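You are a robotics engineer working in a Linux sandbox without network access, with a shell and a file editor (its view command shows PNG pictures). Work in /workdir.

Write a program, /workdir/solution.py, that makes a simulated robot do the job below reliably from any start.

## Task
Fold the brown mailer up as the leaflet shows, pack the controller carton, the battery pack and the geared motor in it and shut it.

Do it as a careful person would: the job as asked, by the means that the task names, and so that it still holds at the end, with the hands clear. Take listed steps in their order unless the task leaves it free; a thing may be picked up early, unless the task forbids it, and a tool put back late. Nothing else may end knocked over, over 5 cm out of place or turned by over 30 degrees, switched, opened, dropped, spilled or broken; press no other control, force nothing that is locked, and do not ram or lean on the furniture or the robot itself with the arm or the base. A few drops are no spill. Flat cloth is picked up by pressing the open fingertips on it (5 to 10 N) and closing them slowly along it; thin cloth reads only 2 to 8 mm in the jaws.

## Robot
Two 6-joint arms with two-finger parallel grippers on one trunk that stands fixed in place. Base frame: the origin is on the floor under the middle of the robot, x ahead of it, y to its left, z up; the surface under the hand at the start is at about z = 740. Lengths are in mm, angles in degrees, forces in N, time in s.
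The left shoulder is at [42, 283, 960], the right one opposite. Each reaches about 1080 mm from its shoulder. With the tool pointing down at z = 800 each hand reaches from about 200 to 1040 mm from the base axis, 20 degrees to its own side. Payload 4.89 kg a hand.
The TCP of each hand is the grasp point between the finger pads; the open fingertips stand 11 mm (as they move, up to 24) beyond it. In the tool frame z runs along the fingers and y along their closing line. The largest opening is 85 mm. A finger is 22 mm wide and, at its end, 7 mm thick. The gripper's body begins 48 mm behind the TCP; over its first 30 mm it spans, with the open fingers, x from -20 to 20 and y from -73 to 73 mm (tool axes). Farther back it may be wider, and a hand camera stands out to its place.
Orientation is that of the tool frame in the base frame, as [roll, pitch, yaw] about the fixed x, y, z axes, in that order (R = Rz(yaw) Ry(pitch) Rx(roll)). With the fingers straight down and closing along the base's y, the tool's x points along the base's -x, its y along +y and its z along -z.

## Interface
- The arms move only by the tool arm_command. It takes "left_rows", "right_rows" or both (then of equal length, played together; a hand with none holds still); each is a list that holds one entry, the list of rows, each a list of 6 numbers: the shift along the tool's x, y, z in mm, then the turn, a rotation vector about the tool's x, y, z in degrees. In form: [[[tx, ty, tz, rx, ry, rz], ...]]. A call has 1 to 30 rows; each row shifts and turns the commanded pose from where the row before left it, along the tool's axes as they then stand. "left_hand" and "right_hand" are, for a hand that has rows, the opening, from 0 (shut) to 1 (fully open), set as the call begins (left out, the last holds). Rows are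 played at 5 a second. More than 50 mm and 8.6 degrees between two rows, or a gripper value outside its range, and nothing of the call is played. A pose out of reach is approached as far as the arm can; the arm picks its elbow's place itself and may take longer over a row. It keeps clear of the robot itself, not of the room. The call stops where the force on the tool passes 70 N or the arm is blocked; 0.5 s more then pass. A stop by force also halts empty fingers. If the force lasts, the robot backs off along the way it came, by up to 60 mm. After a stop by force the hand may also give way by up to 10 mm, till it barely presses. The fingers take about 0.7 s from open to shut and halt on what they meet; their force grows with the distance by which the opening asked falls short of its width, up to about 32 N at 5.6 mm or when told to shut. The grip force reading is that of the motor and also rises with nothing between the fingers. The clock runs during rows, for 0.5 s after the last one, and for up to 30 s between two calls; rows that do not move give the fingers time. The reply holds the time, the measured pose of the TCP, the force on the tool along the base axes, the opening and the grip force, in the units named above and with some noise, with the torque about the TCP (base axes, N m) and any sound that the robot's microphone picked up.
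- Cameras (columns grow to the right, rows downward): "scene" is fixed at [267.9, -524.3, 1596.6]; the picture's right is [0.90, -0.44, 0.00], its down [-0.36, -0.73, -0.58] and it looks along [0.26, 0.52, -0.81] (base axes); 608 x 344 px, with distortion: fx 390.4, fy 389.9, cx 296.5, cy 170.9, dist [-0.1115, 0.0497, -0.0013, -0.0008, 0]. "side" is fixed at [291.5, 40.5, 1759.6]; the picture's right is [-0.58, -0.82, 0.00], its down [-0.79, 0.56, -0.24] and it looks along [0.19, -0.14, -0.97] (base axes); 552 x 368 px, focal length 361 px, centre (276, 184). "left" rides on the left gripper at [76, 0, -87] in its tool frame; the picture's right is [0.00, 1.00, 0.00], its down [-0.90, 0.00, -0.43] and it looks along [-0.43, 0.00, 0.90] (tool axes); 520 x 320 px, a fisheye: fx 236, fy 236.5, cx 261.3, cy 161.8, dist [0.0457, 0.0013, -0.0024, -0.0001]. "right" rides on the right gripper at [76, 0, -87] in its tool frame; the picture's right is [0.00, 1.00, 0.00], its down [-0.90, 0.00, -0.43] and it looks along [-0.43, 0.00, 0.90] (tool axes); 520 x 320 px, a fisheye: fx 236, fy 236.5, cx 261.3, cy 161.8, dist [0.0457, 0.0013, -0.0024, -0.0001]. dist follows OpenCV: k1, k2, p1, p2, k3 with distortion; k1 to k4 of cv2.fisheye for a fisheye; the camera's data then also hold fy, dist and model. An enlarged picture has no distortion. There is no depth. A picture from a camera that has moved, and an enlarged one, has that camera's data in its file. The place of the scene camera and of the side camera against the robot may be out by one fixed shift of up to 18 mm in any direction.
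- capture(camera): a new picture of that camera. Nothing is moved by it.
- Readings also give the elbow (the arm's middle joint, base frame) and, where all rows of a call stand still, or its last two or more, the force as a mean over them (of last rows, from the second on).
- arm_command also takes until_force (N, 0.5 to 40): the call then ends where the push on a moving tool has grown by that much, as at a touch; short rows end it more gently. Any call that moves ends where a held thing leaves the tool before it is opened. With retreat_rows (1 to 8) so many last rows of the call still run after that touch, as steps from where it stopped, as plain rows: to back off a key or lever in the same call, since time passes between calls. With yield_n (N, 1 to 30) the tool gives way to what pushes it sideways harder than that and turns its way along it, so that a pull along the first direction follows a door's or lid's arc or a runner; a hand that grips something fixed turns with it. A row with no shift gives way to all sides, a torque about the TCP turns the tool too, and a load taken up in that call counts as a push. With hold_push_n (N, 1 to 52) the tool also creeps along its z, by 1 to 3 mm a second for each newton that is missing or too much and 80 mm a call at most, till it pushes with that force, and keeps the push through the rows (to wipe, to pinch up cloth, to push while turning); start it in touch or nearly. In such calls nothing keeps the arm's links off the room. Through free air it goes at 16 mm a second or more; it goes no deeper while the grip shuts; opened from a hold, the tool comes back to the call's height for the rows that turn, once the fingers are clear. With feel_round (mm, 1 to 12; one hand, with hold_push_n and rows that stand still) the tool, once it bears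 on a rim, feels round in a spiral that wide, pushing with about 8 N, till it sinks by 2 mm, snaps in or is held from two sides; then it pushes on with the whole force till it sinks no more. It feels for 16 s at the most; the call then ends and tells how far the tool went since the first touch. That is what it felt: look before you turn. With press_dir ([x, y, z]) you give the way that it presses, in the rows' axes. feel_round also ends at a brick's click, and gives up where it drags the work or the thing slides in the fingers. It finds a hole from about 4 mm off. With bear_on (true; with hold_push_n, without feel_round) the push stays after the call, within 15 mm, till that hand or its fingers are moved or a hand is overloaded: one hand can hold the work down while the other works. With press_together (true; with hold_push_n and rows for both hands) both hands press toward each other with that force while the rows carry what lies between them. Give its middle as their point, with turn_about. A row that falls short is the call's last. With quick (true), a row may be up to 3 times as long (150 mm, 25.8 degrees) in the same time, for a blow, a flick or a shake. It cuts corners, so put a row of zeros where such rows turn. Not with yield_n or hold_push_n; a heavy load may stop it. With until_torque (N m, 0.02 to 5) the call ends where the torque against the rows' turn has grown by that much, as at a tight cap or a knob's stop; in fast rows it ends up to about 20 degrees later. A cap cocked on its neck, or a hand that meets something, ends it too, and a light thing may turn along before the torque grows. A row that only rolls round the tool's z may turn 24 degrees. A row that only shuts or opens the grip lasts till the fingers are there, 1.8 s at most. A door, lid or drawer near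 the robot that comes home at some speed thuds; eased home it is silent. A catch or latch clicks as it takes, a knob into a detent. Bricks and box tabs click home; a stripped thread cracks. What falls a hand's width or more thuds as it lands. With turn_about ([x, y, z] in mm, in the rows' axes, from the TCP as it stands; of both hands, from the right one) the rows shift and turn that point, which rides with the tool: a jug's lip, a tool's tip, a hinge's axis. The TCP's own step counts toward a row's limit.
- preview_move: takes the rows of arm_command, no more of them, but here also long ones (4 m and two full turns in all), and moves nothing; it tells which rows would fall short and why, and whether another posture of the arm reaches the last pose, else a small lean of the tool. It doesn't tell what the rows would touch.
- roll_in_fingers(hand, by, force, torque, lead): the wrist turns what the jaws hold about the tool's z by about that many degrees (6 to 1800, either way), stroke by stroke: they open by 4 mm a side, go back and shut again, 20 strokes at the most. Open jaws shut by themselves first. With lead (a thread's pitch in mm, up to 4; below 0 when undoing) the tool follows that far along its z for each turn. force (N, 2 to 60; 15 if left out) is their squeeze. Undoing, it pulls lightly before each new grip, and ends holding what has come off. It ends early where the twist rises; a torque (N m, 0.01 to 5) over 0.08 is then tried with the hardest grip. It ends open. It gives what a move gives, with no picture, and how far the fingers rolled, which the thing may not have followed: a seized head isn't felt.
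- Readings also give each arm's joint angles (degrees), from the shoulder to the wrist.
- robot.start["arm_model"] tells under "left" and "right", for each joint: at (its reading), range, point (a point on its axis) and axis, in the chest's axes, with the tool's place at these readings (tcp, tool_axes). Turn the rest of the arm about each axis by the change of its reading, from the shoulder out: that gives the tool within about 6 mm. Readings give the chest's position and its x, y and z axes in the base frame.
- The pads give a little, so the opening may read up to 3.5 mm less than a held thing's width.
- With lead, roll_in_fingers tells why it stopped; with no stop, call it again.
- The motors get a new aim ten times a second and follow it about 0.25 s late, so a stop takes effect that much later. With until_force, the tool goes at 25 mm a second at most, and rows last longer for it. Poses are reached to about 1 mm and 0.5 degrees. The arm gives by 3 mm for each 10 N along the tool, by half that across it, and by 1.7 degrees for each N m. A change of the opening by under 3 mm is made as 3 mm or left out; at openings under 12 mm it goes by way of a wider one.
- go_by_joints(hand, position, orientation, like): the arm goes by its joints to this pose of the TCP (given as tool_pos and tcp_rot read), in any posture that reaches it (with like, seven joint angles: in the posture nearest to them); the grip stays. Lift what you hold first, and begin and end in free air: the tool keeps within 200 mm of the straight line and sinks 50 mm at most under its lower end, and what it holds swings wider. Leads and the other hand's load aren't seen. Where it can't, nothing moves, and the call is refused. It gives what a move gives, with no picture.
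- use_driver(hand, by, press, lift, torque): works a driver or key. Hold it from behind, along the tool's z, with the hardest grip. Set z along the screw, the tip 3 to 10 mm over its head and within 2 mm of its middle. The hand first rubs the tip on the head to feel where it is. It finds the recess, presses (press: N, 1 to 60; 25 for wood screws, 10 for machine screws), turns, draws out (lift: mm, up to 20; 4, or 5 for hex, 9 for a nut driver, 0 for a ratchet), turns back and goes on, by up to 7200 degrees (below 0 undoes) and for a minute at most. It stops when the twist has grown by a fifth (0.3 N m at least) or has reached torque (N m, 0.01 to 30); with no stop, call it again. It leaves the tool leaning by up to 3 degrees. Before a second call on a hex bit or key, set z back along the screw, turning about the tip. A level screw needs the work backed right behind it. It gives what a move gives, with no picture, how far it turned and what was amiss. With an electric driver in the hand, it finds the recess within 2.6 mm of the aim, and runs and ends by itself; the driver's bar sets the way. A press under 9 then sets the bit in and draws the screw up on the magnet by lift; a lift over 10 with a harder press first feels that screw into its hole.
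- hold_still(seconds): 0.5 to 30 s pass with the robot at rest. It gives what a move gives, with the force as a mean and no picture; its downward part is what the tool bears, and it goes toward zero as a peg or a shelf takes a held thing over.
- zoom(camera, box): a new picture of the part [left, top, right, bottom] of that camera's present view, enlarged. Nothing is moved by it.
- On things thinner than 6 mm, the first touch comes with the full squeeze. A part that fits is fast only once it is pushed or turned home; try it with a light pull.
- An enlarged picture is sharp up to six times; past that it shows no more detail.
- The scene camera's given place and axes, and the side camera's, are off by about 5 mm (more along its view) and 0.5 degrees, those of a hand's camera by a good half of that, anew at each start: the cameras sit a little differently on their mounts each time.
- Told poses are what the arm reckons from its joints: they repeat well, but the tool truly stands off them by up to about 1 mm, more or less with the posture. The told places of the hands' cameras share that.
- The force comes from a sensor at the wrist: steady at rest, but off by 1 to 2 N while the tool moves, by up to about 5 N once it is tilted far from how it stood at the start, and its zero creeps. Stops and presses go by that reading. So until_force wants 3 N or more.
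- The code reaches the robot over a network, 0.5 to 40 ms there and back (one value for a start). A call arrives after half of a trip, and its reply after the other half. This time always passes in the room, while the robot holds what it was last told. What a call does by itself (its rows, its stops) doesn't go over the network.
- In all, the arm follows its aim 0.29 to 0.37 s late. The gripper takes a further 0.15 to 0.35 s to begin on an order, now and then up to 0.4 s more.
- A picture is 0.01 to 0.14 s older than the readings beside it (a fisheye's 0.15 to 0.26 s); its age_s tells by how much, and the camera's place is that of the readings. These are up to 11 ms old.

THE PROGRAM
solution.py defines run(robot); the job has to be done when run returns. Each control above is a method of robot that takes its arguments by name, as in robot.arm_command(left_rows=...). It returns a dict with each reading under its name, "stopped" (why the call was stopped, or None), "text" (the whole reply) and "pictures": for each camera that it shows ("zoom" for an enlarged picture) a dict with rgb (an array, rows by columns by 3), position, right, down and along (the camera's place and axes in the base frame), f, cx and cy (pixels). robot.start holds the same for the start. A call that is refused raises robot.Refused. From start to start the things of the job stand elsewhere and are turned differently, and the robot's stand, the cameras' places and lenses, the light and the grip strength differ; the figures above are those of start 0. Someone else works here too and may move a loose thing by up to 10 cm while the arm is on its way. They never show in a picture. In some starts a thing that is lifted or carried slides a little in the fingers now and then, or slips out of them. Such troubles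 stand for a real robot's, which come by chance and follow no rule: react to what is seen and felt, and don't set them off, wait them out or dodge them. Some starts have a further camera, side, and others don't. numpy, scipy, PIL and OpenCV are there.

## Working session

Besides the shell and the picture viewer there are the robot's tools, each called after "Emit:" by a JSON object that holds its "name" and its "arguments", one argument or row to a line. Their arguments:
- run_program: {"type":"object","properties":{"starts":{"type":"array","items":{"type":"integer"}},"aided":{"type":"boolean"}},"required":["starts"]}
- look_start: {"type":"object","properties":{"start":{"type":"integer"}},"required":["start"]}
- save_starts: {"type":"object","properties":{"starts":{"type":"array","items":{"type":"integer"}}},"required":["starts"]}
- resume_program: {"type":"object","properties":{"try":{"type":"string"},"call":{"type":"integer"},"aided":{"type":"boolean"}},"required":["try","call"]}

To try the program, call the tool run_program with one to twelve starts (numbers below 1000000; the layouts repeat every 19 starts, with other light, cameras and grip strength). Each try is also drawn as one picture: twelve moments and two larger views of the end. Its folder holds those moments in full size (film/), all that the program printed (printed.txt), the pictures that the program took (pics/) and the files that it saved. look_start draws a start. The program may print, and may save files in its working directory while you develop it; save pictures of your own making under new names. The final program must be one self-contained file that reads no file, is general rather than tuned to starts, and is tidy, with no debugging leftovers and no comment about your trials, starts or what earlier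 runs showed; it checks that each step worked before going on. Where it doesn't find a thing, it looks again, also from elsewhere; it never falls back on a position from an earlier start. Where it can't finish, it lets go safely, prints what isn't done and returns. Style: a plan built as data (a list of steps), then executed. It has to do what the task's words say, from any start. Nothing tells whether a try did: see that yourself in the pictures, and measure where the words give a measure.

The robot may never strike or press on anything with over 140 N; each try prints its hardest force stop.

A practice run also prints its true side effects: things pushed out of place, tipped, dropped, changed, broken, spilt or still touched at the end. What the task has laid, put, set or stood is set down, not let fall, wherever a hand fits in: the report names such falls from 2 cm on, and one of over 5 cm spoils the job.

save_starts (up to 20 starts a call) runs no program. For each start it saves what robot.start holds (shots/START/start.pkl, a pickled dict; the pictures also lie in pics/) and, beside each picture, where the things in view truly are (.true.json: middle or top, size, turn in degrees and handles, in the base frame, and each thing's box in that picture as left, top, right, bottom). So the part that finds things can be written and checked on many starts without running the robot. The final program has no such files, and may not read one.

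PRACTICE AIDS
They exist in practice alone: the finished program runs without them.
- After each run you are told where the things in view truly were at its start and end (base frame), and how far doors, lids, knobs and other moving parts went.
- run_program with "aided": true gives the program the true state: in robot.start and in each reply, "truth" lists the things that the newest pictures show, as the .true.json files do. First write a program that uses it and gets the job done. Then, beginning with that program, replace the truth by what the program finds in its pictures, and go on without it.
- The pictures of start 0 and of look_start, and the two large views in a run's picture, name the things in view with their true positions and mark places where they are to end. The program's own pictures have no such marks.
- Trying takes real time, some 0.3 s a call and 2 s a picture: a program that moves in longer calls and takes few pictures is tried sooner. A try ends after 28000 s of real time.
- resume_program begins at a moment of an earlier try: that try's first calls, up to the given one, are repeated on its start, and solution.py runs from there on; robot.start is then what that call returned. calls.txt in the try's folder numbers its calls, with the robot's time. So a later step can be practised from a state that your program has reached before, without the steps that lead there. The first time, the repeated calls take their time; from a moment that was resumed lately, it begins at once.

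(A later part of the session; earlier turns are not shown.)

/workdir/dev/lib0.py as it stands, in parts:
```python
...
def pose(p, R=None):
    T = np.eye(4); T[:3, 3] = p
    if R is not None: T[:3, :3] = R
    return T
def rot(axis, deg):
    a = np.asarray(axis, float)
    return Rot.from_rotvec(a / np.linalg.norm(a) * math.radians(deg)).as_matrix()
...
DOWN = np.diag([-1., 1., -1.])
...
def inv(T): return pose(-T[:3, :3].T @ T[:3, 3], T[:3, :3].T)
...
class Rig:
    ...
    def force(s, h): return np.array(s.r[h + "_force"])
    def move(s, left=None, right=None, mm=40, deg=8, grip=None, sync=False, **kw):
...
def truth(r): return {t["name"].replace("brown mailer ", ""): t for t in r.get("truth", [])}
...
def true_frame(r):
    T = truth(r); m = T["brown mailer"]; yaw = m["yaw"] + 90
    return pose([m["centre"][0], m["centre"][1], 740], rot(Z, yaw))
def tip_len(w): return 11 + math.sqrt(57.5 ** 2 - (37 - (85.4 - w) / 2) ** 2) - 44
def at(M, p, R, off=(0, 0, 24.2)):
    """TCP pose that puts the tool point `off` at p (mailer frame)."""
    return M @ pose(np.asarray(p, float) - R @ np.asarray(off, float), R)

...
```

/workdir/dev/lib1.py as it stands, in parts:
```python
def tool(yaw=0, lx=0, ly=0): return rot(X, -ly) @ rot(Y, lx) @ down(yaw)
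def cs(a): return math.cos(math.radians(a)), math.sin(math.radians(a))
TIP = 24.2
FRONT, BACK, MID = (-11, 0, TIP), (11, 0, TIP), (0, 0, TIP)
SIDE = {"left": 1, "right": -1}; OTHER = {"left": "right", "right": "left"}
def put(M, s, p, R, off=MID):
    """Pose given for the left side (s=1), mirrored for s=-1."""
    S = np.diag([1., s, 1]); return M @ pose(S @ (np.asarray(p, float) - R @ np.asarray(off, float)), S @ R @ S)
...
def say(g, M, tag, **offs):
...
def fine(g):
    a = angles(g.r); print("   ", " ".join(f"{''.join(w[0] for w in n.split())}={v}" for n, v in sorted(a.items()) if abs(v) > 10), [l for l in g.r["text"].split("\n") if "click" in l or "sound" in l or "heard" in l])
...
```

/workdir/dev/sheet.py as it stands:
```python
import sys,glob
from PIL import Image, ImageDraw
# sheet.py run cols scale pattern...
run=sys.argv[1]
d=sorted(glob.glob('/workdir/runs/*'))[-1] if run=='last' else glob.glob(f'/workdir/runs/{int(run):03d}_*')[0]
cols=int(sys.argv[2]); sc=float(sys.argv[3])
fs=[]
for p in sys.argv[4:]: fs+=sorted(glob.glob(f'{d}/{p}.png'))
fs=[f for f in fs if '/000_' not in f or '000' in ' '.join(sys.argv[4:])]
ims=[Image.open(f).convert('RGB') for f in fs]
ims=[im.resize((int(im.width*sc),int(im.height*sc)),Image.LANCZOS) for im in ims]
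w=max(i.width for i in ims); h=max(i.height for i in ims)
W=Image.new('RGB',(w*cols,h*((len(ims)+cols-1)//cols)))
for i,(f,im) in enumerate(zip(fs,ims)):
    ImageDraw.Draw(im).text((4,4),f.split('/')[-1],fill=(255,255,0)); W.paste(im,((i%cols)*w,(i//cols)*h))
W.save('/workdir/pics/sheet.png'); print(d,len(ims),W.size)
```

View /workdir/pics/sheet.png

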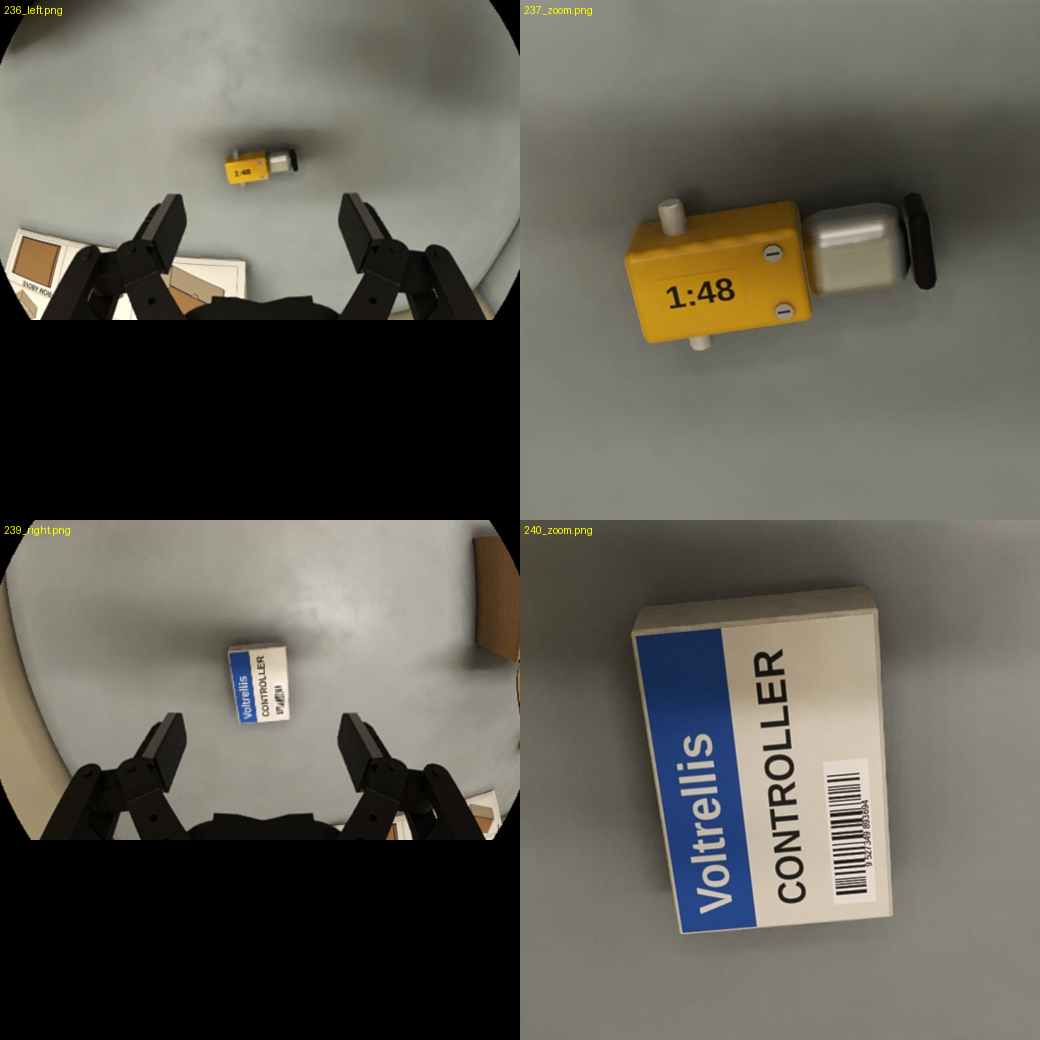

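```bash
cd /workdir/dev; cat >> lib1.py <<'E'
def wrap90(a): return (a + 90) % 180 - 90
def pack(g, M, h, name, width, y, push):
    t = truth(g.r).get(name) or ITEMS[name]; s = SIDE[h]
    I = pose([*t["centre"][:2], 740], rot(Z, wrap90(t["yaw"]))); off = (0, 0, tip_len(width))
    G = lambda z: at(I, [0, 0, z], DOWN, off); B = lambda y, z, x=4: at(M, [x, y, z], DOWN, off)
    q = (inv(M) @ I)[:3, 3]; via = [B(s * max(230, abs(q[1])), 110, q[0]), B(s * 230, 110, -10)] if q[0] > 30 else []
    g.move(**{h: via[::-1] + [G(110), G(40)]}, grip=min(85, width + 30)); g.move(**{h: G(5)}, mm=15)
    g.move(**{h: [G(5)] * 4}, grip=0); say(g, M, "grasp", **{h: MID})
    g.move(**{h: [G(25), G(25), G(25), G(25)]}); print(g.r[h + "_mean force"])
    g.move(**{h: [G(100)] + via + [B(y, 100), B(y, 20)]}); say(g, M, "carried", **{h: MID})
    g.move(**{h: B(y, 3)}, mm=3, until_force=5); say(g, M, "down", **{h: MID})
    g.move(**{h: [g.cmd[h]] * 3 + [B(y, 35)]}, grip=width + 9)
    if push:
        P = lambda y, z: at(M, [4, y, z], DOWN); y0 = y - s * (width / 2 + 18)
        g.move(**{h: [P(y0, 35)] * 4 + [P(y0, 9)]}, grip=0)
        g.move(**{h: P(push, 9)}, mm=6); say(g, M, "pushed", **{h: MID})
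        g.move(**{h: [P(push - s * 8, 12), P(y0, 60)]})
    g.move(**{h: [B(y, 110), B(s * 230, 130, -10)]})
    t = truth(g.r)[name]; print(name, (inv(M) @ np.r_[t["centre"], 1])[:3], t["yaw"], t["tilt"])
E
cat > e32.py <<'E'
ITEMS = {"controller carton": dict(centre=[687, -424], yaw=-174), "battery pack": dict(centre=[575, 381], yaw=36), "geared motor": dict(centre=[817, 127], yaw=99)}
def main(g):
    M = true_frame(g.r)
    g.move(left=put(M, 1, [-10, 230, 130], tool(0)), right=put(M, -1, [-10, 230, 130], tool(0)))
    pack(g, M, "right", "controller carton", 50, -15, -14)
    pack(g, M, "left", "battery pack", 33, 25, 27)
    pack(g, M, "left", "geared motor", 22.5, 6, None)
    say(g, M, "packed"); g.robot.capture(camera="left")
E
cat lib0.py lib1.py e32.py > ../solution.py
```

```text
(no output)
```

Emit:
{"name": "resume_program", "arguments": {
  "try": "runs/050_start2",
  "call": 188,
  "aided": true
}}

```text
start 2: the program ran to its end; ended at 391 s after 33 calls; force stops 0; side effects: none; picture: runs/053_start2/film.png
truly, at the start (base frame, mm): brown mailer middle [572.0, -88.0, 741.0], turned -75.0 degrees; controller carton middle [687.0, -424.0, 749.0], turned -174.0 degrees; brown mailer inside top [576.0, -87.0, 743.0], turned -75.0 degrees; battery pack middle [575.0, 381.0, 749.0], turned 36.0 degrees; geared motor middle [817.0, 127.0, 749.0], turned 99.0 degrees; brown mailer right wall top middle [615.0, -244.0, 741.0], turned to 0.0 degrees (shut 90.0, open 0.0); brown mailer right inner wall middle [624.0, -278.0, 741.0], turned to 0.0 degrees (shut 90.0, open 0.0); brown mailer right outer wall middle [605.0, -210.0, 741.0], turned to -0.0 degrees (shut 90.0, open 0.0); brown mailer right front ear middle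 [516.0, -224.0, 741.0], turned to -0.0 degrees (shut 90.0, open 0.0); brown mailer right back ear middle [690.0, -176.0, 741.0], turned to 0.0 degrees (shut 90.0, open 0.0); brown mailer front wall middle [484.0, -113.0, 741.0], turned to 0.0 degrees (shut 90.0, open 0.0); brown mailer right lid wing middle [775.0, -142.0, 741.0], turned to 0.0 degrees (shut 90.0, open 0.0); brown mailer back wall middle [660.0, -64.0, 741.0], turned to -0.0 degrees (shut 90.0, open 0.0); brown mailer left inner wall middle [519.0, 102.0, 741.0], turned to 0.0 degrees (shut 90.0, open 0.0); brown mailer left back ear middle [628.0, 48.0, 741.0], turned to 0.0 degrees (shut 90.0, open 0.0); brown mailer left wall top middle [529.0, 68.0, 741.0], turned to 0.0 degrees (shut 90.0, open 0.0)
truly, at the end (base frame, mm): brown mailer middle [553.0, -95.0, 741.0], turned -75.0 degrees; controller carton middle [570.0, -144.0, 752.0], turned -166.0 degrees; brown mailer inside top [557.0, -94.0, 743.0], turned -75.0 degrees; battery pack middle [542.0, -40.0, 752.0], turned 16.0 degrees; geared motor middle [554.0, -88.0, 752.0], turned -165.0 degrees; brown mailer right lid wing middle [665.0, -175.0, 858.0], turned to 0.1 degrees (shut 90.0, open 0.0); brown mailer left lid wing middle [610.0, 30.0, 858.0], turned to -0.4 degrees (shut 90.0, open 0.0); brown mailer right wall top middle [577.0, -182.0, 806.0], turned to 93.7 degrees (shut 90.0, open 0.0); brown mailer left wall top middle [530.0, -8.0, 806.0], turned to 90.5 degrees (shut 90.0, open 0.0); brown mailer right outer wall middle [578.0, -185.0, 774.0], turned to 89.6 degrees (shut 90.0, open 0.0); brown mailer left outer wall middle [529.0, -5.0, 774.0], turned to 89.6 degrees (shut 90.0, open 0.0); brown mailer right front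 ear middle [545.0, -191.0, 773.0], turned to 89.5 degrees (shut 90.0, open 0.0); brown mailer right inner wall middle [576.0, -179.0, 774.0], turned to 85.6 degrees (shut 90.0, open 0.0); brown mailer left front ear middle [498.0, -17.0, 773.0], turned to 89.5 degrees (shut 90.0, open 0.0); brown mailer left inner wall middle [531.0, -12.0, 774.0], turned to 88.9 degrees (shut 90.0, open 0.0); brown mailer right back ear middle [609.0, -173.0, 773.0], turned to 89.5 degrees (shut 90.0, open 0.0)
truly, parts that move: brown mailer right wall top turns from 90 (shut) to 0 (open) degrees: 0 at the start, 0 to 93.7 on the way, 93.7 at the end; brown mailer right inner wall turns from 90 (shut) to 0 (open) degrees: 0 at the start, 0 to 85.6 on the way, 85.6 at the end; brown mailer right outer wall turns from 90 (shut) to 0 (open) degrees: -0 at the start, -0 to 89.6 on the way, 89.6 at the end; brown mailer right front ear turns from 90 (shut) to 0 (open) degrees: -0 at the start, -0 to 89.5 on the way, 89.5 at the end; brown mailer right back ear turns from 90 (shut) to 0 (open) degrees: 0 at the start, 0 to 89.5 on the way, 89.5 at the end; brown mailer front wall turns from 90 (shut) to 0 (open) degrees: 0 at the start, 0 to 89.2 on the way, 89.2 at the end; brown mailer right lid wing turns from 90 (shut) to 0 (open) degrees: 0 at the start, 0 to 0.1 on the way, 0.1 at the end; brown mailer back wall turns from 90 (shut) to 0 (open) degrees: -0 at the start, -0 to 89 on the way, 89 at the end
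329 grasp r(45,-352,1) e[ 0  1 -1] F[0 0 1] w49 | bw=89 fw=89 lfe=90 liw=89 low=90 lwt=90 l=-26 rbe=90 row=90 rwt=94 @0,-0,1,-0 t0
[-0.12, 0.5, -0.15]
334 carried r(4,-14,17) e[0 1 0] F[0 0 0] w49 | bw=89 fw=89 lfe=90 liw=89 low=90 lwt=90 rbe=90 rfe=90 riw=86 row=90 rwt=94 @0,-0,1,-0 t0
   stopped: stopped in row 6 (right hand): the force on the tool changed by as much as was asked; the commanded pose now lies on the row's lin
336 down r(4,-14,4) e[0 0 0] F[0 0 1] w49 | bw=89 fw=89 lfe=90 liw=89 low=90 lwt=90 rbe=90 rfe=90 riw=86 row=90 rwt=94 @0,-0,1,-0 t0
342 pushed r(4,-14,9) e[0 0 0] F[0 1 0] w0 | bw=89 fw=89 lfe=90 liw=89 low=90 lwt=90 rbe=90 rfe=90 riw=86 row=90 rwt=94 @0,-0,1,-0 t0
controller carton [  3.7 -51.7  12. ] -166.0 0
351 grasp l(144,454,4) e[-1  0 -1] F[0 0 2] w33 | bw=89 fw=89 lwt=90 l=-26 rbe=90 rfe=90 riw=86 row=90 rwt=94 @0,-0,1,-0 t0
[0.11, -0.21, -0.06]
357 carried l(4,24,20) e[ 0 -1  0] F[0 0 1] w33 | bw=89 fw=89 lfe=90 liw=89 low=90 lwt=90 l=-26 rbe=90 riw=86 row=90 rwt=94 @0,-0,1,-0 t0
   stopped: stopped in row 5 (left hand): the force on the tool changed by as much as was asked; the commanded pose now lies on the row's line
359 down l(4,24,10) e[0 0 0] F[0 0 1] w33 | bw=89 fw=89 lfe=90 liw=89 low=90 lwt=90 l=-26 rbe=90 riw=86 row=90 rwt=94 @0,-0,1,-0 t0
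364 pushed l(4,27,9) e[0 0 0] F[0 0 0] w0 | bw=89 fw=89 lfe=90 liw=89 low=90 lwt=90 l=-26 rbe=90 riw=86 row=90 rwt=94 @0,-0,1,-0 t0
battery pack [ 3.6 56.  12. ] 16.0 0
376 grasp l(313,145,5) e[ 0 -1  0] F[0 0 1] w22 | bw=89 fw=89 l=-26 rbe=90 rfe=90 riw=86 row=90 rwt=94 @0,-0,1,-0 t0
[-0.2, -0.15, 0.51]
385 carried l(4,6,20) e[0 0 0] F[0 0 1] w22 | bw=89 fw=89 lfe=90 liw=89 low=90 lwt=90 rbe=90 rfe=90 riw=86 row=90 rwt=94 @0,-0,1,-0 t0
   stopped: stopped in row 6 (left hand): the force on the tool changed by as much as was asked; the commanded pose now lies on the row's line
387 down l(4,6,8) e[0 0 0] F[0 0 1] w22 | bw=89 fw=89 lfe=90 liw=89 low=90 lwt=90 rbe=90 rfe=90 riw=86 row=90 rwt=94 @0,-0,1,-0 t0
geared motor [ 2.8  6.5 12. ] -165.0 0
391 packed | bw=89 fw=89 lfe=90 liw=89 low=90 lwt=90 l=-26 rbe=90 rfe=90 riw=86 row=90 rwt=94 @0,-0,1,-0 t0
```

```bash
cd /workdir/dev; python sheet.py last 1 2 'pics/*'; tail -2 ../runs/053_start2/calls.txt
```

```text
/workdir/runs/053_start2 1 (1040, 640)
220 391.0 s arm_command
221 391.1 s capture
```

View /workdir/pics/sheet.png

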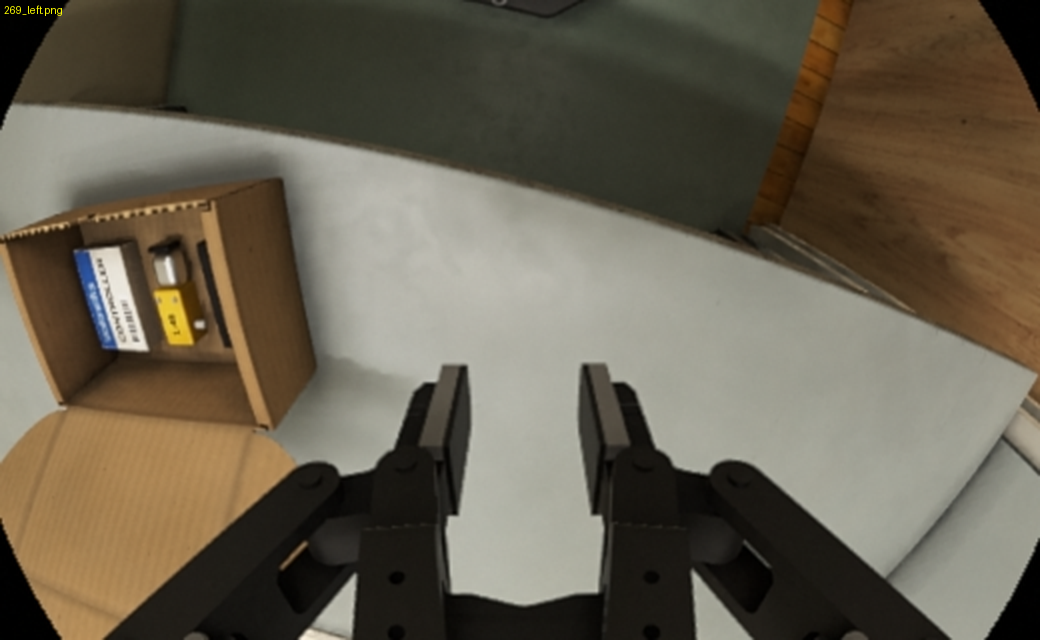

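```bash
cd /workdir/dev; cat >> lib1.py <<'E'
NOSE = np.array([(x, k * y, z) for x in (-11, 11) for k in (-1, 1) for y, z in ((7, 0), (12.5, -8))])
def touch(M, s, p, n, R):
    """Shut fingers bearing on the card at p, from the side n."""
    n = np.asarray(n, float); return put(M, s, p + n * (1.4 - (NOSE @ R.T @ n).min()), R)
def lidpt(a, u, y=0, v=0):
    c, s = cs(a); return np.array([60.3 - u * c - v * s, y, 66.4 + u * s - v * c])
def LIDGRIP(M, s, a, u=104.6, t=0, y=40):
    """Pose that pinches the lid's end, or the tuck flap bent by t."""
    p = lidpt(a, u, y) if u < 114.6 else lidpt(a, 114.6 + (u - 114.6) * cs(t)[0], y, (u - 114.6) * cs(t)[1])
    return put(M, s, p, tool(-90, a - 90 - t))
def wing(g, M, h, a0):
    s = SIDE[h]; o = OTHER[h]; G = lambda *a: LIDGRIP(M, -s, *a)
    g.move(**{o: [put(M, -s, [100, 200, 260], tool(-45, 10)), G(a0, 200)]}, grip=70)
    g.move(**{o: G(a0)}, mm=25); g.move(**{o: [G(a0)] * 5}, grip=0); say(g, M, "lid pinch", **{o: MID})
    g.move(**{o: [G(a) for a in np.linspace(a0, 88, 5)] + [G(88, 101)]}); say(g, M, "upright", **{o: MID})
    def W(t, gap=0, dz=0):
        c, sn = cs(t); n = lidpt(88, 0, sn, -c) - lidpt(88, 0)
        return touch(M, s, lidpt(88, 76 + dz, 82 + 38 * c, 38 * sn) + gap * n, n, tool(0, np.interp(t, [0, 60, 150], [12, 5, -16]), 28))
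    g.move(**{h: [put(M, s, [60, 240, 200], tool(0, 5, 28)), W(0, 22, 70), W(0, 22)]}, grip=0)
    g.move(**{h: [W(t) for t in range(0, 91, 15)]}); say(g, M, 90, **{h: MID, o: MID})
    g.move(**{h: [W(t) for t in (105, 120, 135, 146, 155)]})
    g.r = g.robot.hold_still(seconds=4); say(g, M, "held", **{h: MID, o: MID}); fine(g)
    g.move(**{h: [W(t) for t in (140, 120, 100, 85, 70)] + [W(70, 50, 20), put(M, s, [0, 240, 200], tool(0, 0, 20))]}); say(g, M, "rest"); fine(g)
def leave_lid(g, M, h, a):
    G = lambda *q: LIDGRIP(M, SIDE[h], *q)
    g.move(**{h: [G(b) for b in np.linspace(88, a, 4)]})
    g.move(**{h: [G(a)] * 3 + [G(a, 200), put(M, SIDE[h], [100, 200, 260], tool(-45, 10))]}, grip=50); say(g, M, "left lid"); fine(g)
E
cat > e33.py <<'E'
def main(g):
    M = true_frame(g.r)
    wing(g, M, "left", 116); leave_lid(g, M, "right", 112)
    wing(g, M, "right", 112)
E
cat lib0.py lib1.py e33.py > ../solution.py
```

```text
(no output)
```

Emit:
{"name": "resume_program", "arguments": {
  "try": "runs/053_start2",
  "call": 220,
  "aided": true
}}

```text
start 2: the program ran to its end; ended at 439 s after 20 calls; force stops 0; side effects: kit mailer lid is still touched; kit mailer flap is still touched; picture: runs/054_start2/film.png
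truly, at the start (base frame, mm): brown mailer middle [572.0, -88.0, 741.0], turned -75.0 degrees; controller carton middle [687.0, -424.0, 749.0], turned -174.0 degrees; brown mailer inside top [576.0, -87.0, 743.0], turned -75.0 degrees; battery pack middle [575.0, 381.0, 749.0], turned 36.0 degrees; geared motor middle [817.0, 127.0, 749.0], turned 99.0 degrees; brown mailer right wall top middle [615.0, -244.0, 741.0], turned to 0.0 degrees (shut 90.0, open 0.0); brown mailer right inner wall middle [624.0, -278.0, 741.0], turned to 0.0 degrees (shut 90.0, open 0.0); brown mailer right outer wall middle [605.0, -210.0, 741.0], turned to -0.0 degrees (shut 90.0, open 0.0); brown mailer right front ear middle [516.0, -224.0, 741.0], turned to -0.0 degrees (shut 90.0, open 0.0); brown mailer right back ear middle [690.0, -176.0, 741.0], turned to 0.0 degrees (shut 90.0, open 0.0); brown mailer front wall middle [484.0, -113.0, 741.0], turned to 0.0 degrees (shut 90.0, open 0.0); brown mailer right lid wing middle [775.0, -142.0, 741.0], turned to 0.0 degrees (shut 90.0, open 0.0); brown mailer back wall middle [660.0, -64.0, 741.0], turned to -0.0 degrees (shut 90.0, open 0.0); brown mailer left inner wall middle [519.0, 102.0, 741.0], turned to 0.0 degrees (shut 90.0, open 0.0); brown mailer left back ear middle [628.0, 48.0, 741.0], turned to 0.0 degrees (shut 90.0, open 0.0); brown mailer left wall top middle [529.0, 68.0, 741.0], turned to 0.0 degrees (shut 90.0, open 0.0)
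truly, at the end (base frame, mm): brown mailer middle [555.0, -95.0, 741.0], turned -75.0 degrees; controller carton middle [569.0, -145.0, 752.0], turned -166.0 degrees; brown mailer inside top [559.0, -94.0, 743.0], turned -75.0 degrees; battery pack middle [539.0, -40.0, 752.0], turned 16.0 degrees; geared motor middle [802.0, 198.0, 749.0], turned -179.0 degrees; brown mailer tuck flap middle [606.0, -81.0, 950.0], turned to 0.3 degrees (shut 90.0, open 0.0); brown mailer lid middle [609.0, -80.0, 864.0], turned to 1.0 degrees (shut 90.0, open 0.0); brown mailer left lid wing middle [564.0, -6.0, 864.0], turned to 86.9 degrees (shut 90.0, open 0.0); brown mailer right lid wing middle [608.0, -167.0, 864.0], turned to 87.2 degrees (shut 90.0, open 0.0); brown mailer left wall top middle [531.0, -8.0, 807.0], turned to 90.3 degrees (shut 90.0, open 0.0); brown mailer back wall middle [611.0, -80.0, 774.0], turned to 90.9 degrees (shut 90.0, open 0.0); brown mailer left inner wall middle [532.0, -12.0, 774.0], turned to 89.0 degrees (shut 90.0, open 0.0); brown mailer left outer wall middle [530.0, -5.0, 774.0], turned to 89.6 degrees (shut 90.0, open 0.0); brown mailer left front ear middle [499.0, -17.0, 773.0], turned to 89.5 degrees (shut 90.0, open 0.0); brown mailer right wall top middle [579.0, -182.0, 806.0], turned to 93.5 degrees (shut 90.0, open 0.0); brown mailer front wall middle [498.0, -111.0, 774.0], turned to 89.5 degrees (shut 90.0, open 0.0)
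truly, parts that move: brown mailer right wall top turns from 90 (shut) to 0 (open) degrees: 0 at the start, 0 to 93.7 on the way, 93.5 at the end; brown mailer right inner wall turns from 90 (shut) to 0 (open) degrees: 0 at the start, 0 to 85.9 on the way, 85.9 at the end; brown mailer right outer wall turns from 90 (shut) to 0 (open) degrees: -0 at the start, -0 to 89.6 on the way, 89.6 at the end; brown mailer right front ear turns from 90 (shut) to 0 (open) degrees: -0 at the start, -0 to 89.5 on the way, 89.5 at the end; brown mailer right back ear turns from 90 (shut) to 0 (open) degrees: 0 at the start, 0 to 89.5 on the way, 89.5 at the end; brown mailer front wall turns from 90 (shut) to 0 (open) degrees: 0 at the start, 0 to 89.5 on the way, 89.5 at the end; brown mailer right lid wing turns from 90 (shut) to 0 (open) degrees: 0 at the start, 0 to 152 on the way, 87.2 at the end; brown mailer back wall turns from 90 (shut) to 0 (open) degrees: -0 at the start, -0 to 91.1 on the way, 90.9 at the end
395 lid pinch r(106,-40,160) e[ 0  0 -1] F[0 1 1] w3 | bw=89 fw=89 lwt=90 l=-25 rbe=90 rfe=90 riw=86 row=90 rwt=94 @0,-0,1,-0 t0
397 upright r(57,-40,170) e[0 0 3] F[0 1 5] w3 | bw=91 fw=89 lwt=90 rbe=90 rfe=90 riw=86 row=90 rwt=94 @1,1,1,-0 t0
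402 90 l(19,91,139) e[-1  1 -2] F[1 1 2] w0 r(56,-40,170) e[0 0 3] F[0 1 7] w3 | bw=91 fw=89 lfe=90 liw=89 llw=88 low=90 lwt=90 rbe=90 rwt=94 @-0,-1,2,1 t0
409 held l(28,53,139) e[-1  0 -2] F[-1  0  1] w0 r(57,-41,170) e[ 0 -1  3] F[ 1 -1  6] w3 | bw=91 fw=89 lfe=90 liw=89 llw=151 low=90 lwt=90 rwt=94 @1,-1,1,-0 t0
    bw=91.0 fw=89.4 lfe=89.5 liw=89.0 llw=150.7 low=89.6 lwt=90.4 rwt=93.5 []
411 rest | bw=91 fw=89 llw=87 lwt=90 rbe=90 rfe=90 riw=86 row=90 rwt=94 @1,-1,1,-0 t0
    bw=91.0 fw=89.4 llw=87.0 lwt=90.4 rbe=89.5 rfe=89.5 riw=85.8 row=89.6 rwt=93.5 []
416 left lid | bw=91 fw=89 lfe=90 liw=89 llw=87 low=90 lwt=90 l=-16 rbe=90 row=90 rwt=94 @3,0,1,-0 t0
    bw=90.6 fw=89.4 lfe=89.5 liw=89.0 llw=86.9 low=89.6 lwt=90.4 l=-15.5 rbe=89.5 row=89.6 rwt=93.5 []
423 lid pinch l(98,39,161) e[-1 -1 -2] F[0 1 2] w3 | bw=90 fw=89 lfe=90 liw=89 llw=87 low=90 lwt=90 l=-21 rbe=90 rwt=94 @3,0,1,-0 t0
425 upright l(56,39,168) e[-1 -1  0] F[1 0 5] w3 | bw=91 fw=89 lfe=90 liw=89 llw=87 low=90 lwt=90 rwt=94 @1,-0,1,-0 t0
430 90 r(19,-92,141) e[-1 -1  0] F[ 1 -3  2] w0 l(56,39,168) e[-1 -1  0] F[-1  2  7] w3 | bw=91 fw=89 llw=87 lwt=90 rbe=90 rfe=90 riw=86 rlw=87 row=90 rwt=94 @-1,0,2,-1 t0
436 held r(29,-54,141) e[-1 -1  0] F[ 0 -2  0] w0 l(57,39,168) e[ 0 -1  0] F[1 1 7] w3 | bw=91 fw=89 llw=87 lwt=90 rbe=90 rfe=90 riw=86 rlw=151 row=90 rwt=94 @2,-1,1,-0 t0
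    bw=90.8 fw=89.4 llw=86.9 lwt=90.3 rbe=89.5 rfe=89.5 riw=85.9 rlw=151.2 row=89.6 rwt=93.5 []
439 rest | bw=91 fw=90 lfe=90 liw=89 llw=87 low=90 lwt=90 rlw=87 rwt=94 @2,-1,1,-0 t0
    bw=90.9 fw=89.5 lfe=89.5 liw=89.0 llw=86.9 low=89.6 lwt=90.3 rlw=87.2 rwt=93.5 []
```

```bash
cd /workdir/dev; tail -1 ../runs/054_start2/calls.txt; cat >> lib1.py <<'E'
def RIM(M, s, z, dy=0): return put(M, s, [-25, 88.5 + dy, 70 + z], tool(-90, 0, 20), (-11, 0, TIP))
def VEE(M, s, a, t, ra, rb, y=15):
    """Pose and opening with one fingertip on the lid and one on the tuck flap."""
    c, sn = cs(t); r = lidpt(a, 114.6 - ra, y, -1.4); f = lidpt(a, 114.6 + rb * c + 1.4 * sn, y, rb * sn - 1.4 * c)
    w = np.linalg.norm(r - f); lean = math.degrees(math.atan2(f[2] - r[2], r[0] - f[0]))
    return put(M, s, (r + f) / 2, tool(-90, lean), (0, 0, tip_len(w))), w
def HEEL(M, s, a, ra, lean, w, y=15, gap=0):
    """Pose with the rear fingertip on the lid."""
    R = tool(-90, lean); k = np.sign(R[0, 1]); return put(M, s, lidpt(a, 114.6 - ra, y, -1.4 - gap), R, (0, k * w / 2, tip_len(w)))
def tuck(g, M, h):
    s = SIDE[h]; o = OTHER[h]; G = lambda *a: LIDGRIP(M, s, *a)
    g.move(**{o: [RIM(M, -s, 80, 30), RIM(M, -s, 8)]}, grip=0); g.move(**{o: RIM(M, -s, -10)}, mm=4); say(g, M, "rim", **{o: MID})
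    g.move(**{h: [G(a) for a in (88, 95, 103)]})
    g.move(**{h: [G(103)] * 3 + [G(103, 134)]}, grip=16); g.move(**{h: [G(103, 134)] * 4}, grip=0); say(g, M, "tuck pinch", **{h: MID})
    g.move(**{h: [G(103 + 30 * k, 134, 105 * k) for k in np.linspace(0, 1, 10)]}); say(g, M, "bent", **{h: MID, o: MID}); fine(g)
    g.move(**{h: [G(110 + 23 * k, 134, 52 + 53 * k) for k in np.linspace(1, 0, 5)]})
    g.move(**{h: [G(110, 134, 52)] * 3 + [G(110, 200, 52)]}, grip=30); say(g, M, "let go", **{o: MID}); fine(g)
def shut(g, M, h):
    s = SIDE[h]; o = OTHER[h]; Hl = lambda *a, **k: HEEL(M, s, *a, **k)
    g.move(**{h: [pose([0, 0, 75]) @ Hl(110, 15, 12, 85, gap=20), Hl(110, 15, 20, 85, gap=20)]}, grip=85)
    for seq in (((105, 20, 20), (95, 25, 20), (85, 25, 20)), ((76, 25, 20), (70, 25, 20), (65, 25, 20)), ((60, 25, 20), (55, 25, 20), (49, 25, 20))):
        g.move(**{h: [Hl(*q, 85) for q in seq]}); say(g, M, seq[-1], **{h: MID})
    for q in ((48, 62, 38, 38), (47, 80, 40, 33), (45, 97, 40, 31), (43, 112, 40, 30)):
        T, w = VEE(M, s, *q); g.move(**{h: [T] * 2}, grip=w); say(g, M, q, **{h: MID})
    for a in (34, 28, 23):
        g.move(**{h: VEE(M, s, a, 112, 40, 30)[0]}); say(g, M, a, **{h: MID})
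    g.move(**{h: [Hl(22, 40, -12, 60)] * 2}, grip=60); say(g, M, "opened", **{h: MID})
    for a, l in ((14, -6), (7, 0), (0, 4)):
        g.move(**{h: Hl(a, 36, l, 60)}); say(g, M, a, **{h: MID})
    g.r = g.robot.hold_still(seconds=3); fine(g)
    g.move(**{h: pose([0, 0, 70]) @ g.cmd[h]}); fine(g)
    g.move(**{o: [RIM(M, -s, 5), RIM(M, -s, 80, 30)]}); g.r = g.robot.hold_still(seconds=10); say(g, M, "end"); fine(g)
E
cat > e34.py <<'E'
def main(g):
    M = true_frame(g.r)
    tuck(g, M, "left"); shut(g, M, "left")
E
cat lib0.py lib1.py e34.py > ../solution.py; python - <<'E'
from lib0 import *
exec(open('lib1.py').read())
print(tool(-90,0,20)@np.array([-11,0,0]), tool(-90,20)[:,1])
E
```

```text
240 439.0 s arm_command
[  0.  -10.3   3.8] [ 0.9  0.  -0.3]
```

Emit:
{"name": "resume_program", "arguments": {
  "try": "runs/054_start2",
  "call": 240,
  "aided": true
}}

```text
start 2: the program ran to its end; ended at 481 s after 25 calls; force stops 1, the hardest at 70 N; side effects: kit mailer lid is still touched; kit mailer flap is still touched; kit mailer right roll is still touched; picture: runs/055_start2/film.png
truly, at the start (base frame, mm): brown mailer middle [572.0, -88.0, 741.0], turned -75.0 degrees; controller carton middle [687.0, -424.0, 749.0], turned -174.0 degrees; brown mailer inside top [576.0, -87.0, 743.0], turned -75.0 degrees; battery pack middle [575.0, 381.0, 749.0], turned 36.0 degrees; geared motor middle [817.0, 127.0, 749.0], turned 99.0 degrees; brown mailer right wall top middle [615.0, -244.0, 741.0], turned to 0.0 degrees (shut 90.0, open 0.0); brown mailer right inner wall middle [624.0, -278.0, 741.0], turned to 0.0 degrees (shut 90.0, open 0.0); brown mailer right outer wall middle [605.0, -210.0, 741.0], turned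 to -0.0 degrees (shut 90.0, open 0.0); brown mailer right front ear middle [516.0, -224.0, 741.0], turned to -0.0 degrees (shut 90.0, open 0.0); brown mailer right back ear middle [690.0, -176.0, 741.0], turned to 0.0 degrees (shut 90.0, open 0.0); brown mailer front wall middle [484.0, -113.0, 741.0], turned to 0.0 degrees (shut 90.0, open 0.0); brown mailer right lid wing middle [775.0, -142.0, 741.0], turned to 0.0 degrees (shut 90.0, open 0.0); brown mailer back wall middle [660.0, -64.0, 741.0], turned to -0.0 degrees (shut 90.0, open 0.0); brown mailer left inner wall middle [519.0, 102.0, 741.0], turned to 0.0 degrees (shut 90.0, open 0.0); brown mailer left back ear middle [628.0, 48.0, 741.0], turned to 0.0 degrees (shut 90.0, open 0.0); brown mailer left wall top middle [529.0, 68.0, 741.0], turned to 0.0 degrees (shut 90.0, open 0.0)
truly, at the end (base frame, mm): brown mailer middle [535.0, -99.0, 743.0], turned -73.0 degrees; controller carton middle [550.0, -149.0, 754.0], turned -165.0 degrees; brown mailer inside top [538.0, -98.0, 745.0], turned -73.0 degrees; battery pack middle [517.0, -45.0, 754.0], turned 17.0 degrees; geared motor middle [802.0, 198.0, 749.0], turned -179.0 degrees; brown mailer tuck flap middle [507.0, -108.0, 888.0], turned to 79.4 degrees (shut 90.0, open 0.0); brown mailer right wall top middle [563.0, -184.0, 808.0], turned to 91.3 degrees (shut 90.0, open 0.0); brown mailer right lid wing middle [569.0, -175.0, 840.0], turned to 87.8 degrees (shut 90.0, open 0.0); brown mailer right outer wall middle [563.0, -188.0, 776.0], turned to 89.9 degrees (shut 90.0, open 0.0); brown mailer right inner wall middle [561.0, -181.0, 776.0], turned to 88.0 degrees (shut 90.0, open 0.0); brown mailer lid middle [564.0, -90.0, 853.0],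 turned to 39.4 degrees (shut 90.0, open 0.0); brown mailer left lid wing middle [520.0, -16.0, 840.0], turned to 87.2 degrees (shut 90.0, open 0.0); brown mailer left wall top middle [510.0, -12.0, 808.0], turned to 89.4 degrees (shut 90.0, open 0.0); brown mailer front wall middle [479.0, -116.0, 777.0], turned to 89.6 degrees (shut 90.0, open 0.0); brown mailer back wall middle [593.0, -81.0, 774.0], turned to 87.6 degrees (shut 90.0, open 0.0); brown mailer left outer wall middle [508.0, -9.0, 776.0], turned to 89.6 degrees (shut 90.0, open 0.0)
truly, parts that move: brown mailer right wall top turns from 90 (shut) to 0 (open) degrees: 0 at the start, 0 to 93.7 on the way, 91.3 at the end; brown mailer right inner wall turns from 90 (shut) to 0 (open) degrees: 0 at the start, 0 to 88 on the way, 88 at the end; brown mailer right outer wall turns from 90 (shut) to 0 (open) degrees: -0 at the start, -0 to 90.4 on the way, 89.9 at the end; brown mailer right front ear turns from 90 (shut) to 0 (open) degrees: -0 at the start, -0 to -0 on the way, -0 at the end; brown mailer right back ear turns from 90 (shut) to 0 (open) degrees: 0 at the start, 0 to 0 on the way, 0 at the end; brown mailer front wall turns from 90 (shut) to 0 (open) degrees: 0 at the start, 0 to 89.6 on the way, 89.6 at the end; brown mailer right lid wing turns from 90 (shut) to 0 (open) degrees: 0 at the start, 0 to 152 on the way, 87.8 at the end; brown mailer back wall turns from 90 (shut) to 0 (open) degrees: -0 at the start, -0 to 91.2 on the way, 87.6 at the end
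 riw=85.9 rlw=87.2 row=90.3 rwt=93.5 tf=50.8 []
461 (85, 25, 20) l(9,16,156) e[ 0  1 -2] F[1 1 2] w85 | bw=91 fw=90 liw=90 llw=87 lwt=90 l=3 riw=86 rlw=87 row=90 rwt=94 tf=51 @1,-0,1,-0 t0
462 (65, 25, 20) l(-21,16,149) e[ 0  1 -2] F[ 2 -1  2] w85 | bw=91 fw=90 liw=90 llw=87 lwt=90 l=23 riw=86 rlw=87 row=90 rwt=94 tf=51 @1,-0,1,-0 t0
463 (49, 25, 20) l(-42,16,136) e[ 0  1 -1] F[ 3 -1  2] w85 | bw=91 fw=90 lfe=90 llw=88 lwt=90 l=39 riw=86 rlw=89 row=90 rwt=94 tf=51 @1,-0,1,-0 t0
465 (48, 62, 38, 38) l(-18,16,135) e[6 1 7] F[ 8  5 20] w78 | bw=91 fw=90 liw=90 llw=87 lwt=90 l=26 riw=86 rlw=87 row=90 rwt=94 tf=73 @1,-0,1,-0 t0
466 (47, 80, 40, 33) l(-14,16,132) e[5 1 9] F[ 4  6 23] w74 | bw=91 fw=90 liw=90 llw=87 lwt=90 l=26 riw=86 rlw=87 row=90 rwt=94 tf=82 @1,-0,1,-0 t0
468 (45, 97, 40, 31) l(-13,15,128) e[3 0 9] F[ 3  6 22] w70 | bw=91 fw=90 liw=90 llw=87 lwt=90 l=27 riw=86 rlw=87 row=90 rwt=94 tf=90 @1,-0,1,-0 t0
470 (43, 112, 40, 30) l(-10,15,125) e[4 0 9] F[ 3  7 23] w66 | bw=91 fw=90 liw=90 llw=87 lwt=90 l=27 riw=86 rlw=87 row=90 rwt=94 tf=98 @1,-0,1,-0 t0
471 34 l(-19,15,114) e[ 3  0 11] F[ 2  5 22] w66 | fw=90 lfe=90 liw=90 llw=87 lwt=90 l=36 riw=86 rlw=88 row=90 rwt=94 tf=98 @1,-0,1,-0 t0
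472 28 l(-23,15,106) e[ 1  0 11] F[-2  5 23] w66 | fw=90 lfe=90 liw=90 llw=88 lwt=90 l=42 riw=86 rlw=89 row=90 rwt=94 tf=98 @1,-0,1,-0 t0
472 23 l(-27,15,98) e[ 0  0 11] F[-3  7 22] w66 | fw=90 lfe=90 liw=90 llw=88 lwt=90 l=48 riw=86 rlw=89 row=90 rwt=94 tf=98 @1,-0,1,-0 t0
474 opened l(-35,15,95) e[ 1  0 11] F[-3  5 23] w74 | fw=90 lfe=90 liw=90 llw=88 lwt=90 l=52 riw=86 rlw=89 row=90 rwt=94 tf=82 @1,-0,1,-0 t0
475 14 l(-44,15,88) e[ 1  0 10] F[-6  7 23] w82 | fw=90 lfe=90 liw=90 llw=88 lwt=90 l=60 riw=86 rlw=89 row=90 rwt=94 tf=64 @1,-0,1,-0 t0
476 7 l(-47,15,84) e[ 1  0 11] F[-10   6  28] w87 | fw=90 lfe=90 liw=90 llw=88 lwt=90 l=68 riw=86 rlw=89 row=90 rwt=94 tf=48 @1,-0,1,-0 t0
477 0 l(-48,15,84) e[ 1  0 19] F[-16  11  42] w88 | fw=90 lfe=90 liw=90 llw=88 lwt=90 l=69 riw=86 rlw=89 row=90 rwt=94 tf=46 @1,-0,1,-0 t0
    fw=89.6 lfe=89.5 liw=89.8 llw=88.5 lwt=89.6 l=69.4 riw=87.5 rlw=89.0 row=90.4 rwt=91.9 tf=45.5 []
   stopped: stopped in row 2 (right hand): the force on the tool passed its limit at 70 N (the readings are from after the stop); the commande
481 halt l(-21,15,127) e[0 0 0] F[-2  6 24] w71 r(-7,-100,66) e[0 0 0] F[-3 -2  6] w0 | fw=90 lfe=90 liw=90 llw=87 lwt=89 l=39 riw=88 rlw=88 row=90 rwt=91 tf=79 @0,0,3,0 t2 stops so far: 1, the hardest at 70 N
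```

```bash
cd /workdir/dev; head -8 ../runs/055_start2/printed.txt | cut -c1-220; tail -25 ../runs/055_start2/calls.txt | tr '\n' ';'; python sheet.py last 3 .7 'film/*'
```

```text
444 rim r(-26,-98,65) e[-1  1  9] F[-6  0 25] w0 | bw=91 fw=90 lbe=90 llw=87 lwt=90 riw=86 rlw=87 row=90 rwt=94 @0,-0,1,-0 t0
449 tuck pinch l(90,40,195) e[-1  0 -2] F[0 0 1] w3 | bw=90 fw=90 liw=89 llw=87 lwt=90 l=-13 riw=86 rlw=87 row=90 rwt=94 @1,-0,2,-0 t0
454 bent l(121,40,161) e[0 0 2] F[ 1 -2  4] w3 r(-24,-99,64) e[1 0 8] F[-1 -1 23] w0 | bw=88 fw=90 lbe=90 llw=87 lwt=90 l=-39 riw=86 rlw=87 row=90 rwt=94 tf=103 @1,-0,1,-0 t0
    bw=88.2 fw=89.5 lbe=89.5 llw=86.9 lwt=90.3 l=-38.7 riw=85.9 rlw=87.2 row=89.8 rwt=93.5 tf=102.9 []
457 let go r(-23,-99,64) e[2 0 8] F[ 0 -1 21] w0 | bw=90 fw=90 liw=90 llw=87 lwt=90 l=-15 riw=86 rlw=87 row=90 rwt=94 tf=51 @1,-0,1,-0 t0
    bw=90.3 fw=89.5 liw=89.6 llw=86.9 lwt=89.8 l=-14.6 riw=85.9 rlw=87.2 row=90.3 rwt=93.5 tf=50.8 []
461 (85, 25, 20) l(9,16,156) e[ 0  1 -2] F[1 1 2] w85 | bw=91 fw=90 liw=90 llw=87 lwt=90 l=3 riw=86 rlw=87 row=90 rwt=94 tf=51 @1,-0,1,-0 t0
462 (65, 25, 20) l(-21,16,149) e[ 0  1 -2] F[ 2 -1  2] w85 | bw=91 fw=90 liw=90 llw=87 lwt=90 l=23 riw=86 rlw=87 row=90 rwt=94 tf=51 @1,-0,1,-0 t0
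241 442.4 s arm_command;242 444.0 s arm_command;243 445.4 s arm_command;244 447.2 s arm_command;245 449.2 s arm_command;246 453.6 s arm_command;247 455.2 s arm_command;248 457.4 s arm_command;249 459.6 s arm_command;250 460.8 s arm_command;251 462.0 s arm_command;252 463.2 s arm_command;253 464.9 s arm_command;254 466.4 s arm_command;255 468.1 s arm_command;256 469.7 s arm_command;257 470.7 s arm_command;258 471.5 s arm_command;259 472.3 s arm_command;260 474.1 s arm_command;261 474.9 s arm_command;262 475.9 s arm_command;263 476.7 s arm_command;264 480.2 s hold_still;265 481.3 s arm_command;/workdir/runs/055_start2 12 (1344, 1120)
```

View /workdir/pics/sheet.png

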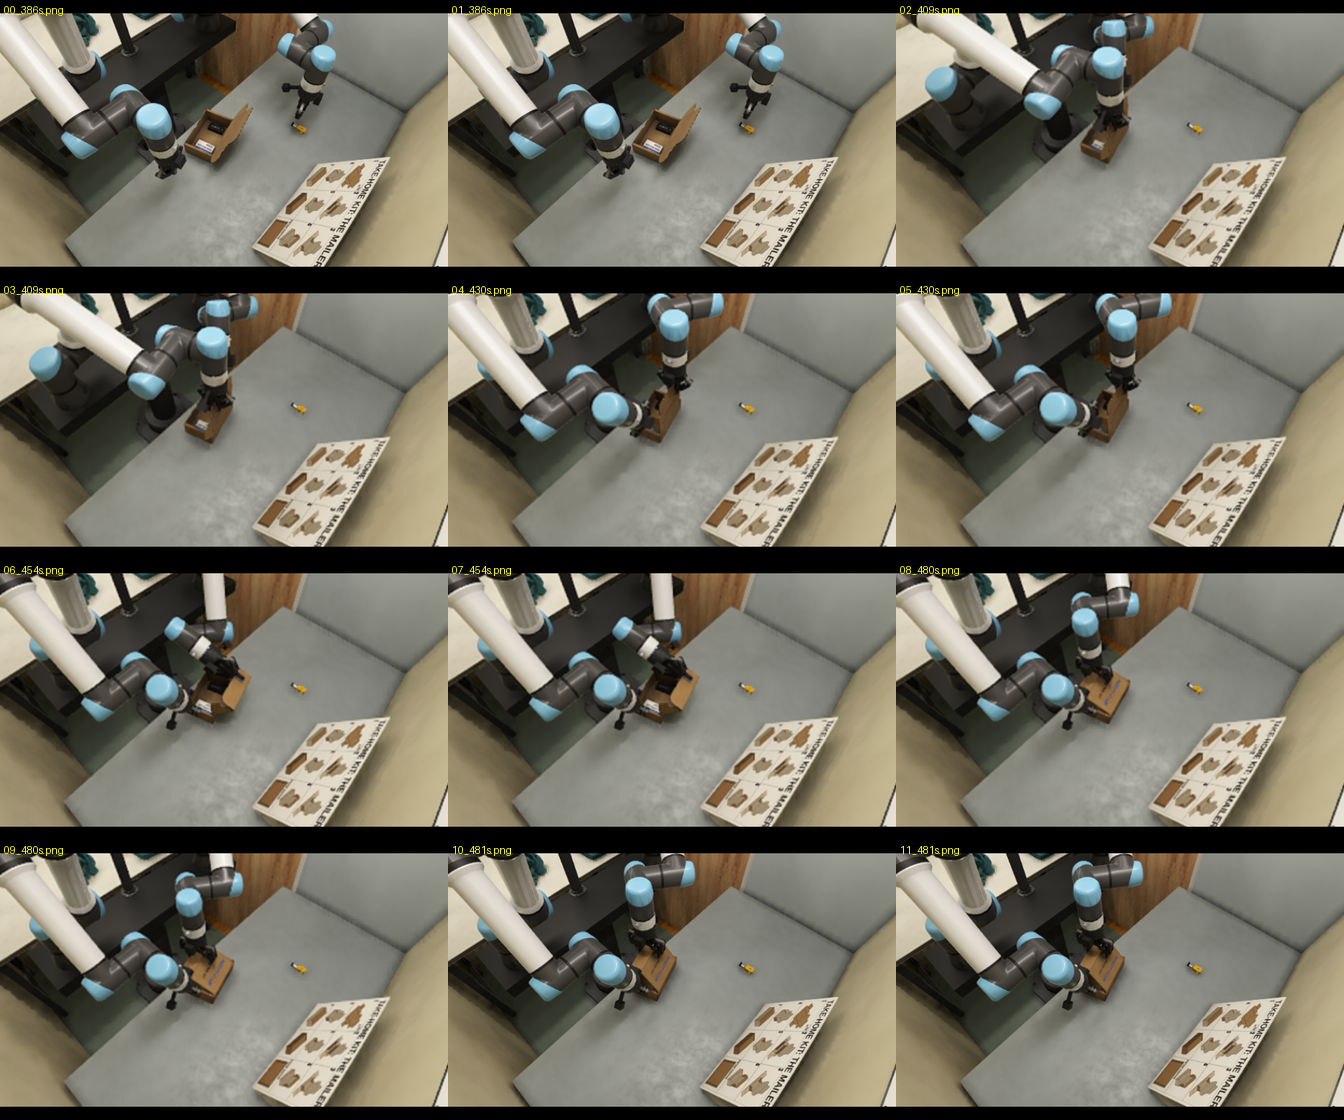

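```bash
cd /workdir/dev; cat > e35.py <<'E'
def main(g):
    M = true_frame(g.r); h = "left"; s = 1; o = "right"; g.cmd[o] = RIM(M, -1, -10); Hl = lambda *a, **k: HEEL(M, s, *a, **k)
    g.move(**{h: [Hl(*q, 85) for q in ((58, 26, 23), (52, 28, 26), (46, 30, 28))]}); say(g, M, 46, **{h: MID})
    g.move(**{h: [Hl(46, 30, 28, 64)] * 2}, grip=64); say(g, M, 64, **{h: MID})
    for q in ((46, 62, 36, 36), (46, 80, 40, 33), (45, 97, 40, 31), (43, 112, 40, 30)):
        T, w = VEE(M, s, *q); g.move(**{h: [T] * 2}, grip=w); say(g, M, q, **{h: MID})
    for a in (34, 28, 23):
        g.move(**{h: VEE(M, s, a, 112, 40, 30)[0]}); say(g, M, a, **{h: MID})
    if np.linalg.norm(g.force(h)) > 15: return
    g.move(**{h: [Hl(22, 40, -12, 60)] * 2}, grip=60); say(g, M, "opened", **{h: MID})
    for a, l in ((14, -6), (7, 0), (0, 4)):
        g.move(**{h: Hl(a, 36, l, 60)}); say(g, M, a, **{h: MID})
    if np.linalg.norm(g.force(h)) > 15: return
    g.r = g.robot.hold_still(seconds=3); fine(g)
    g.move(**{h: pose([0, 0, 70]) @ g.cmd[h]}); fine(g)
    g.move(**{o: [RIM(M, -s, 5), RIM(M, -s, 80, 30)]}); g.r = g.robot.hold_still(seconds=10); say(g, M, "end"); fine(g)
E
cat lib0.py lib1.py e35.py > ../solution.py
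```

```text
(no output)
```

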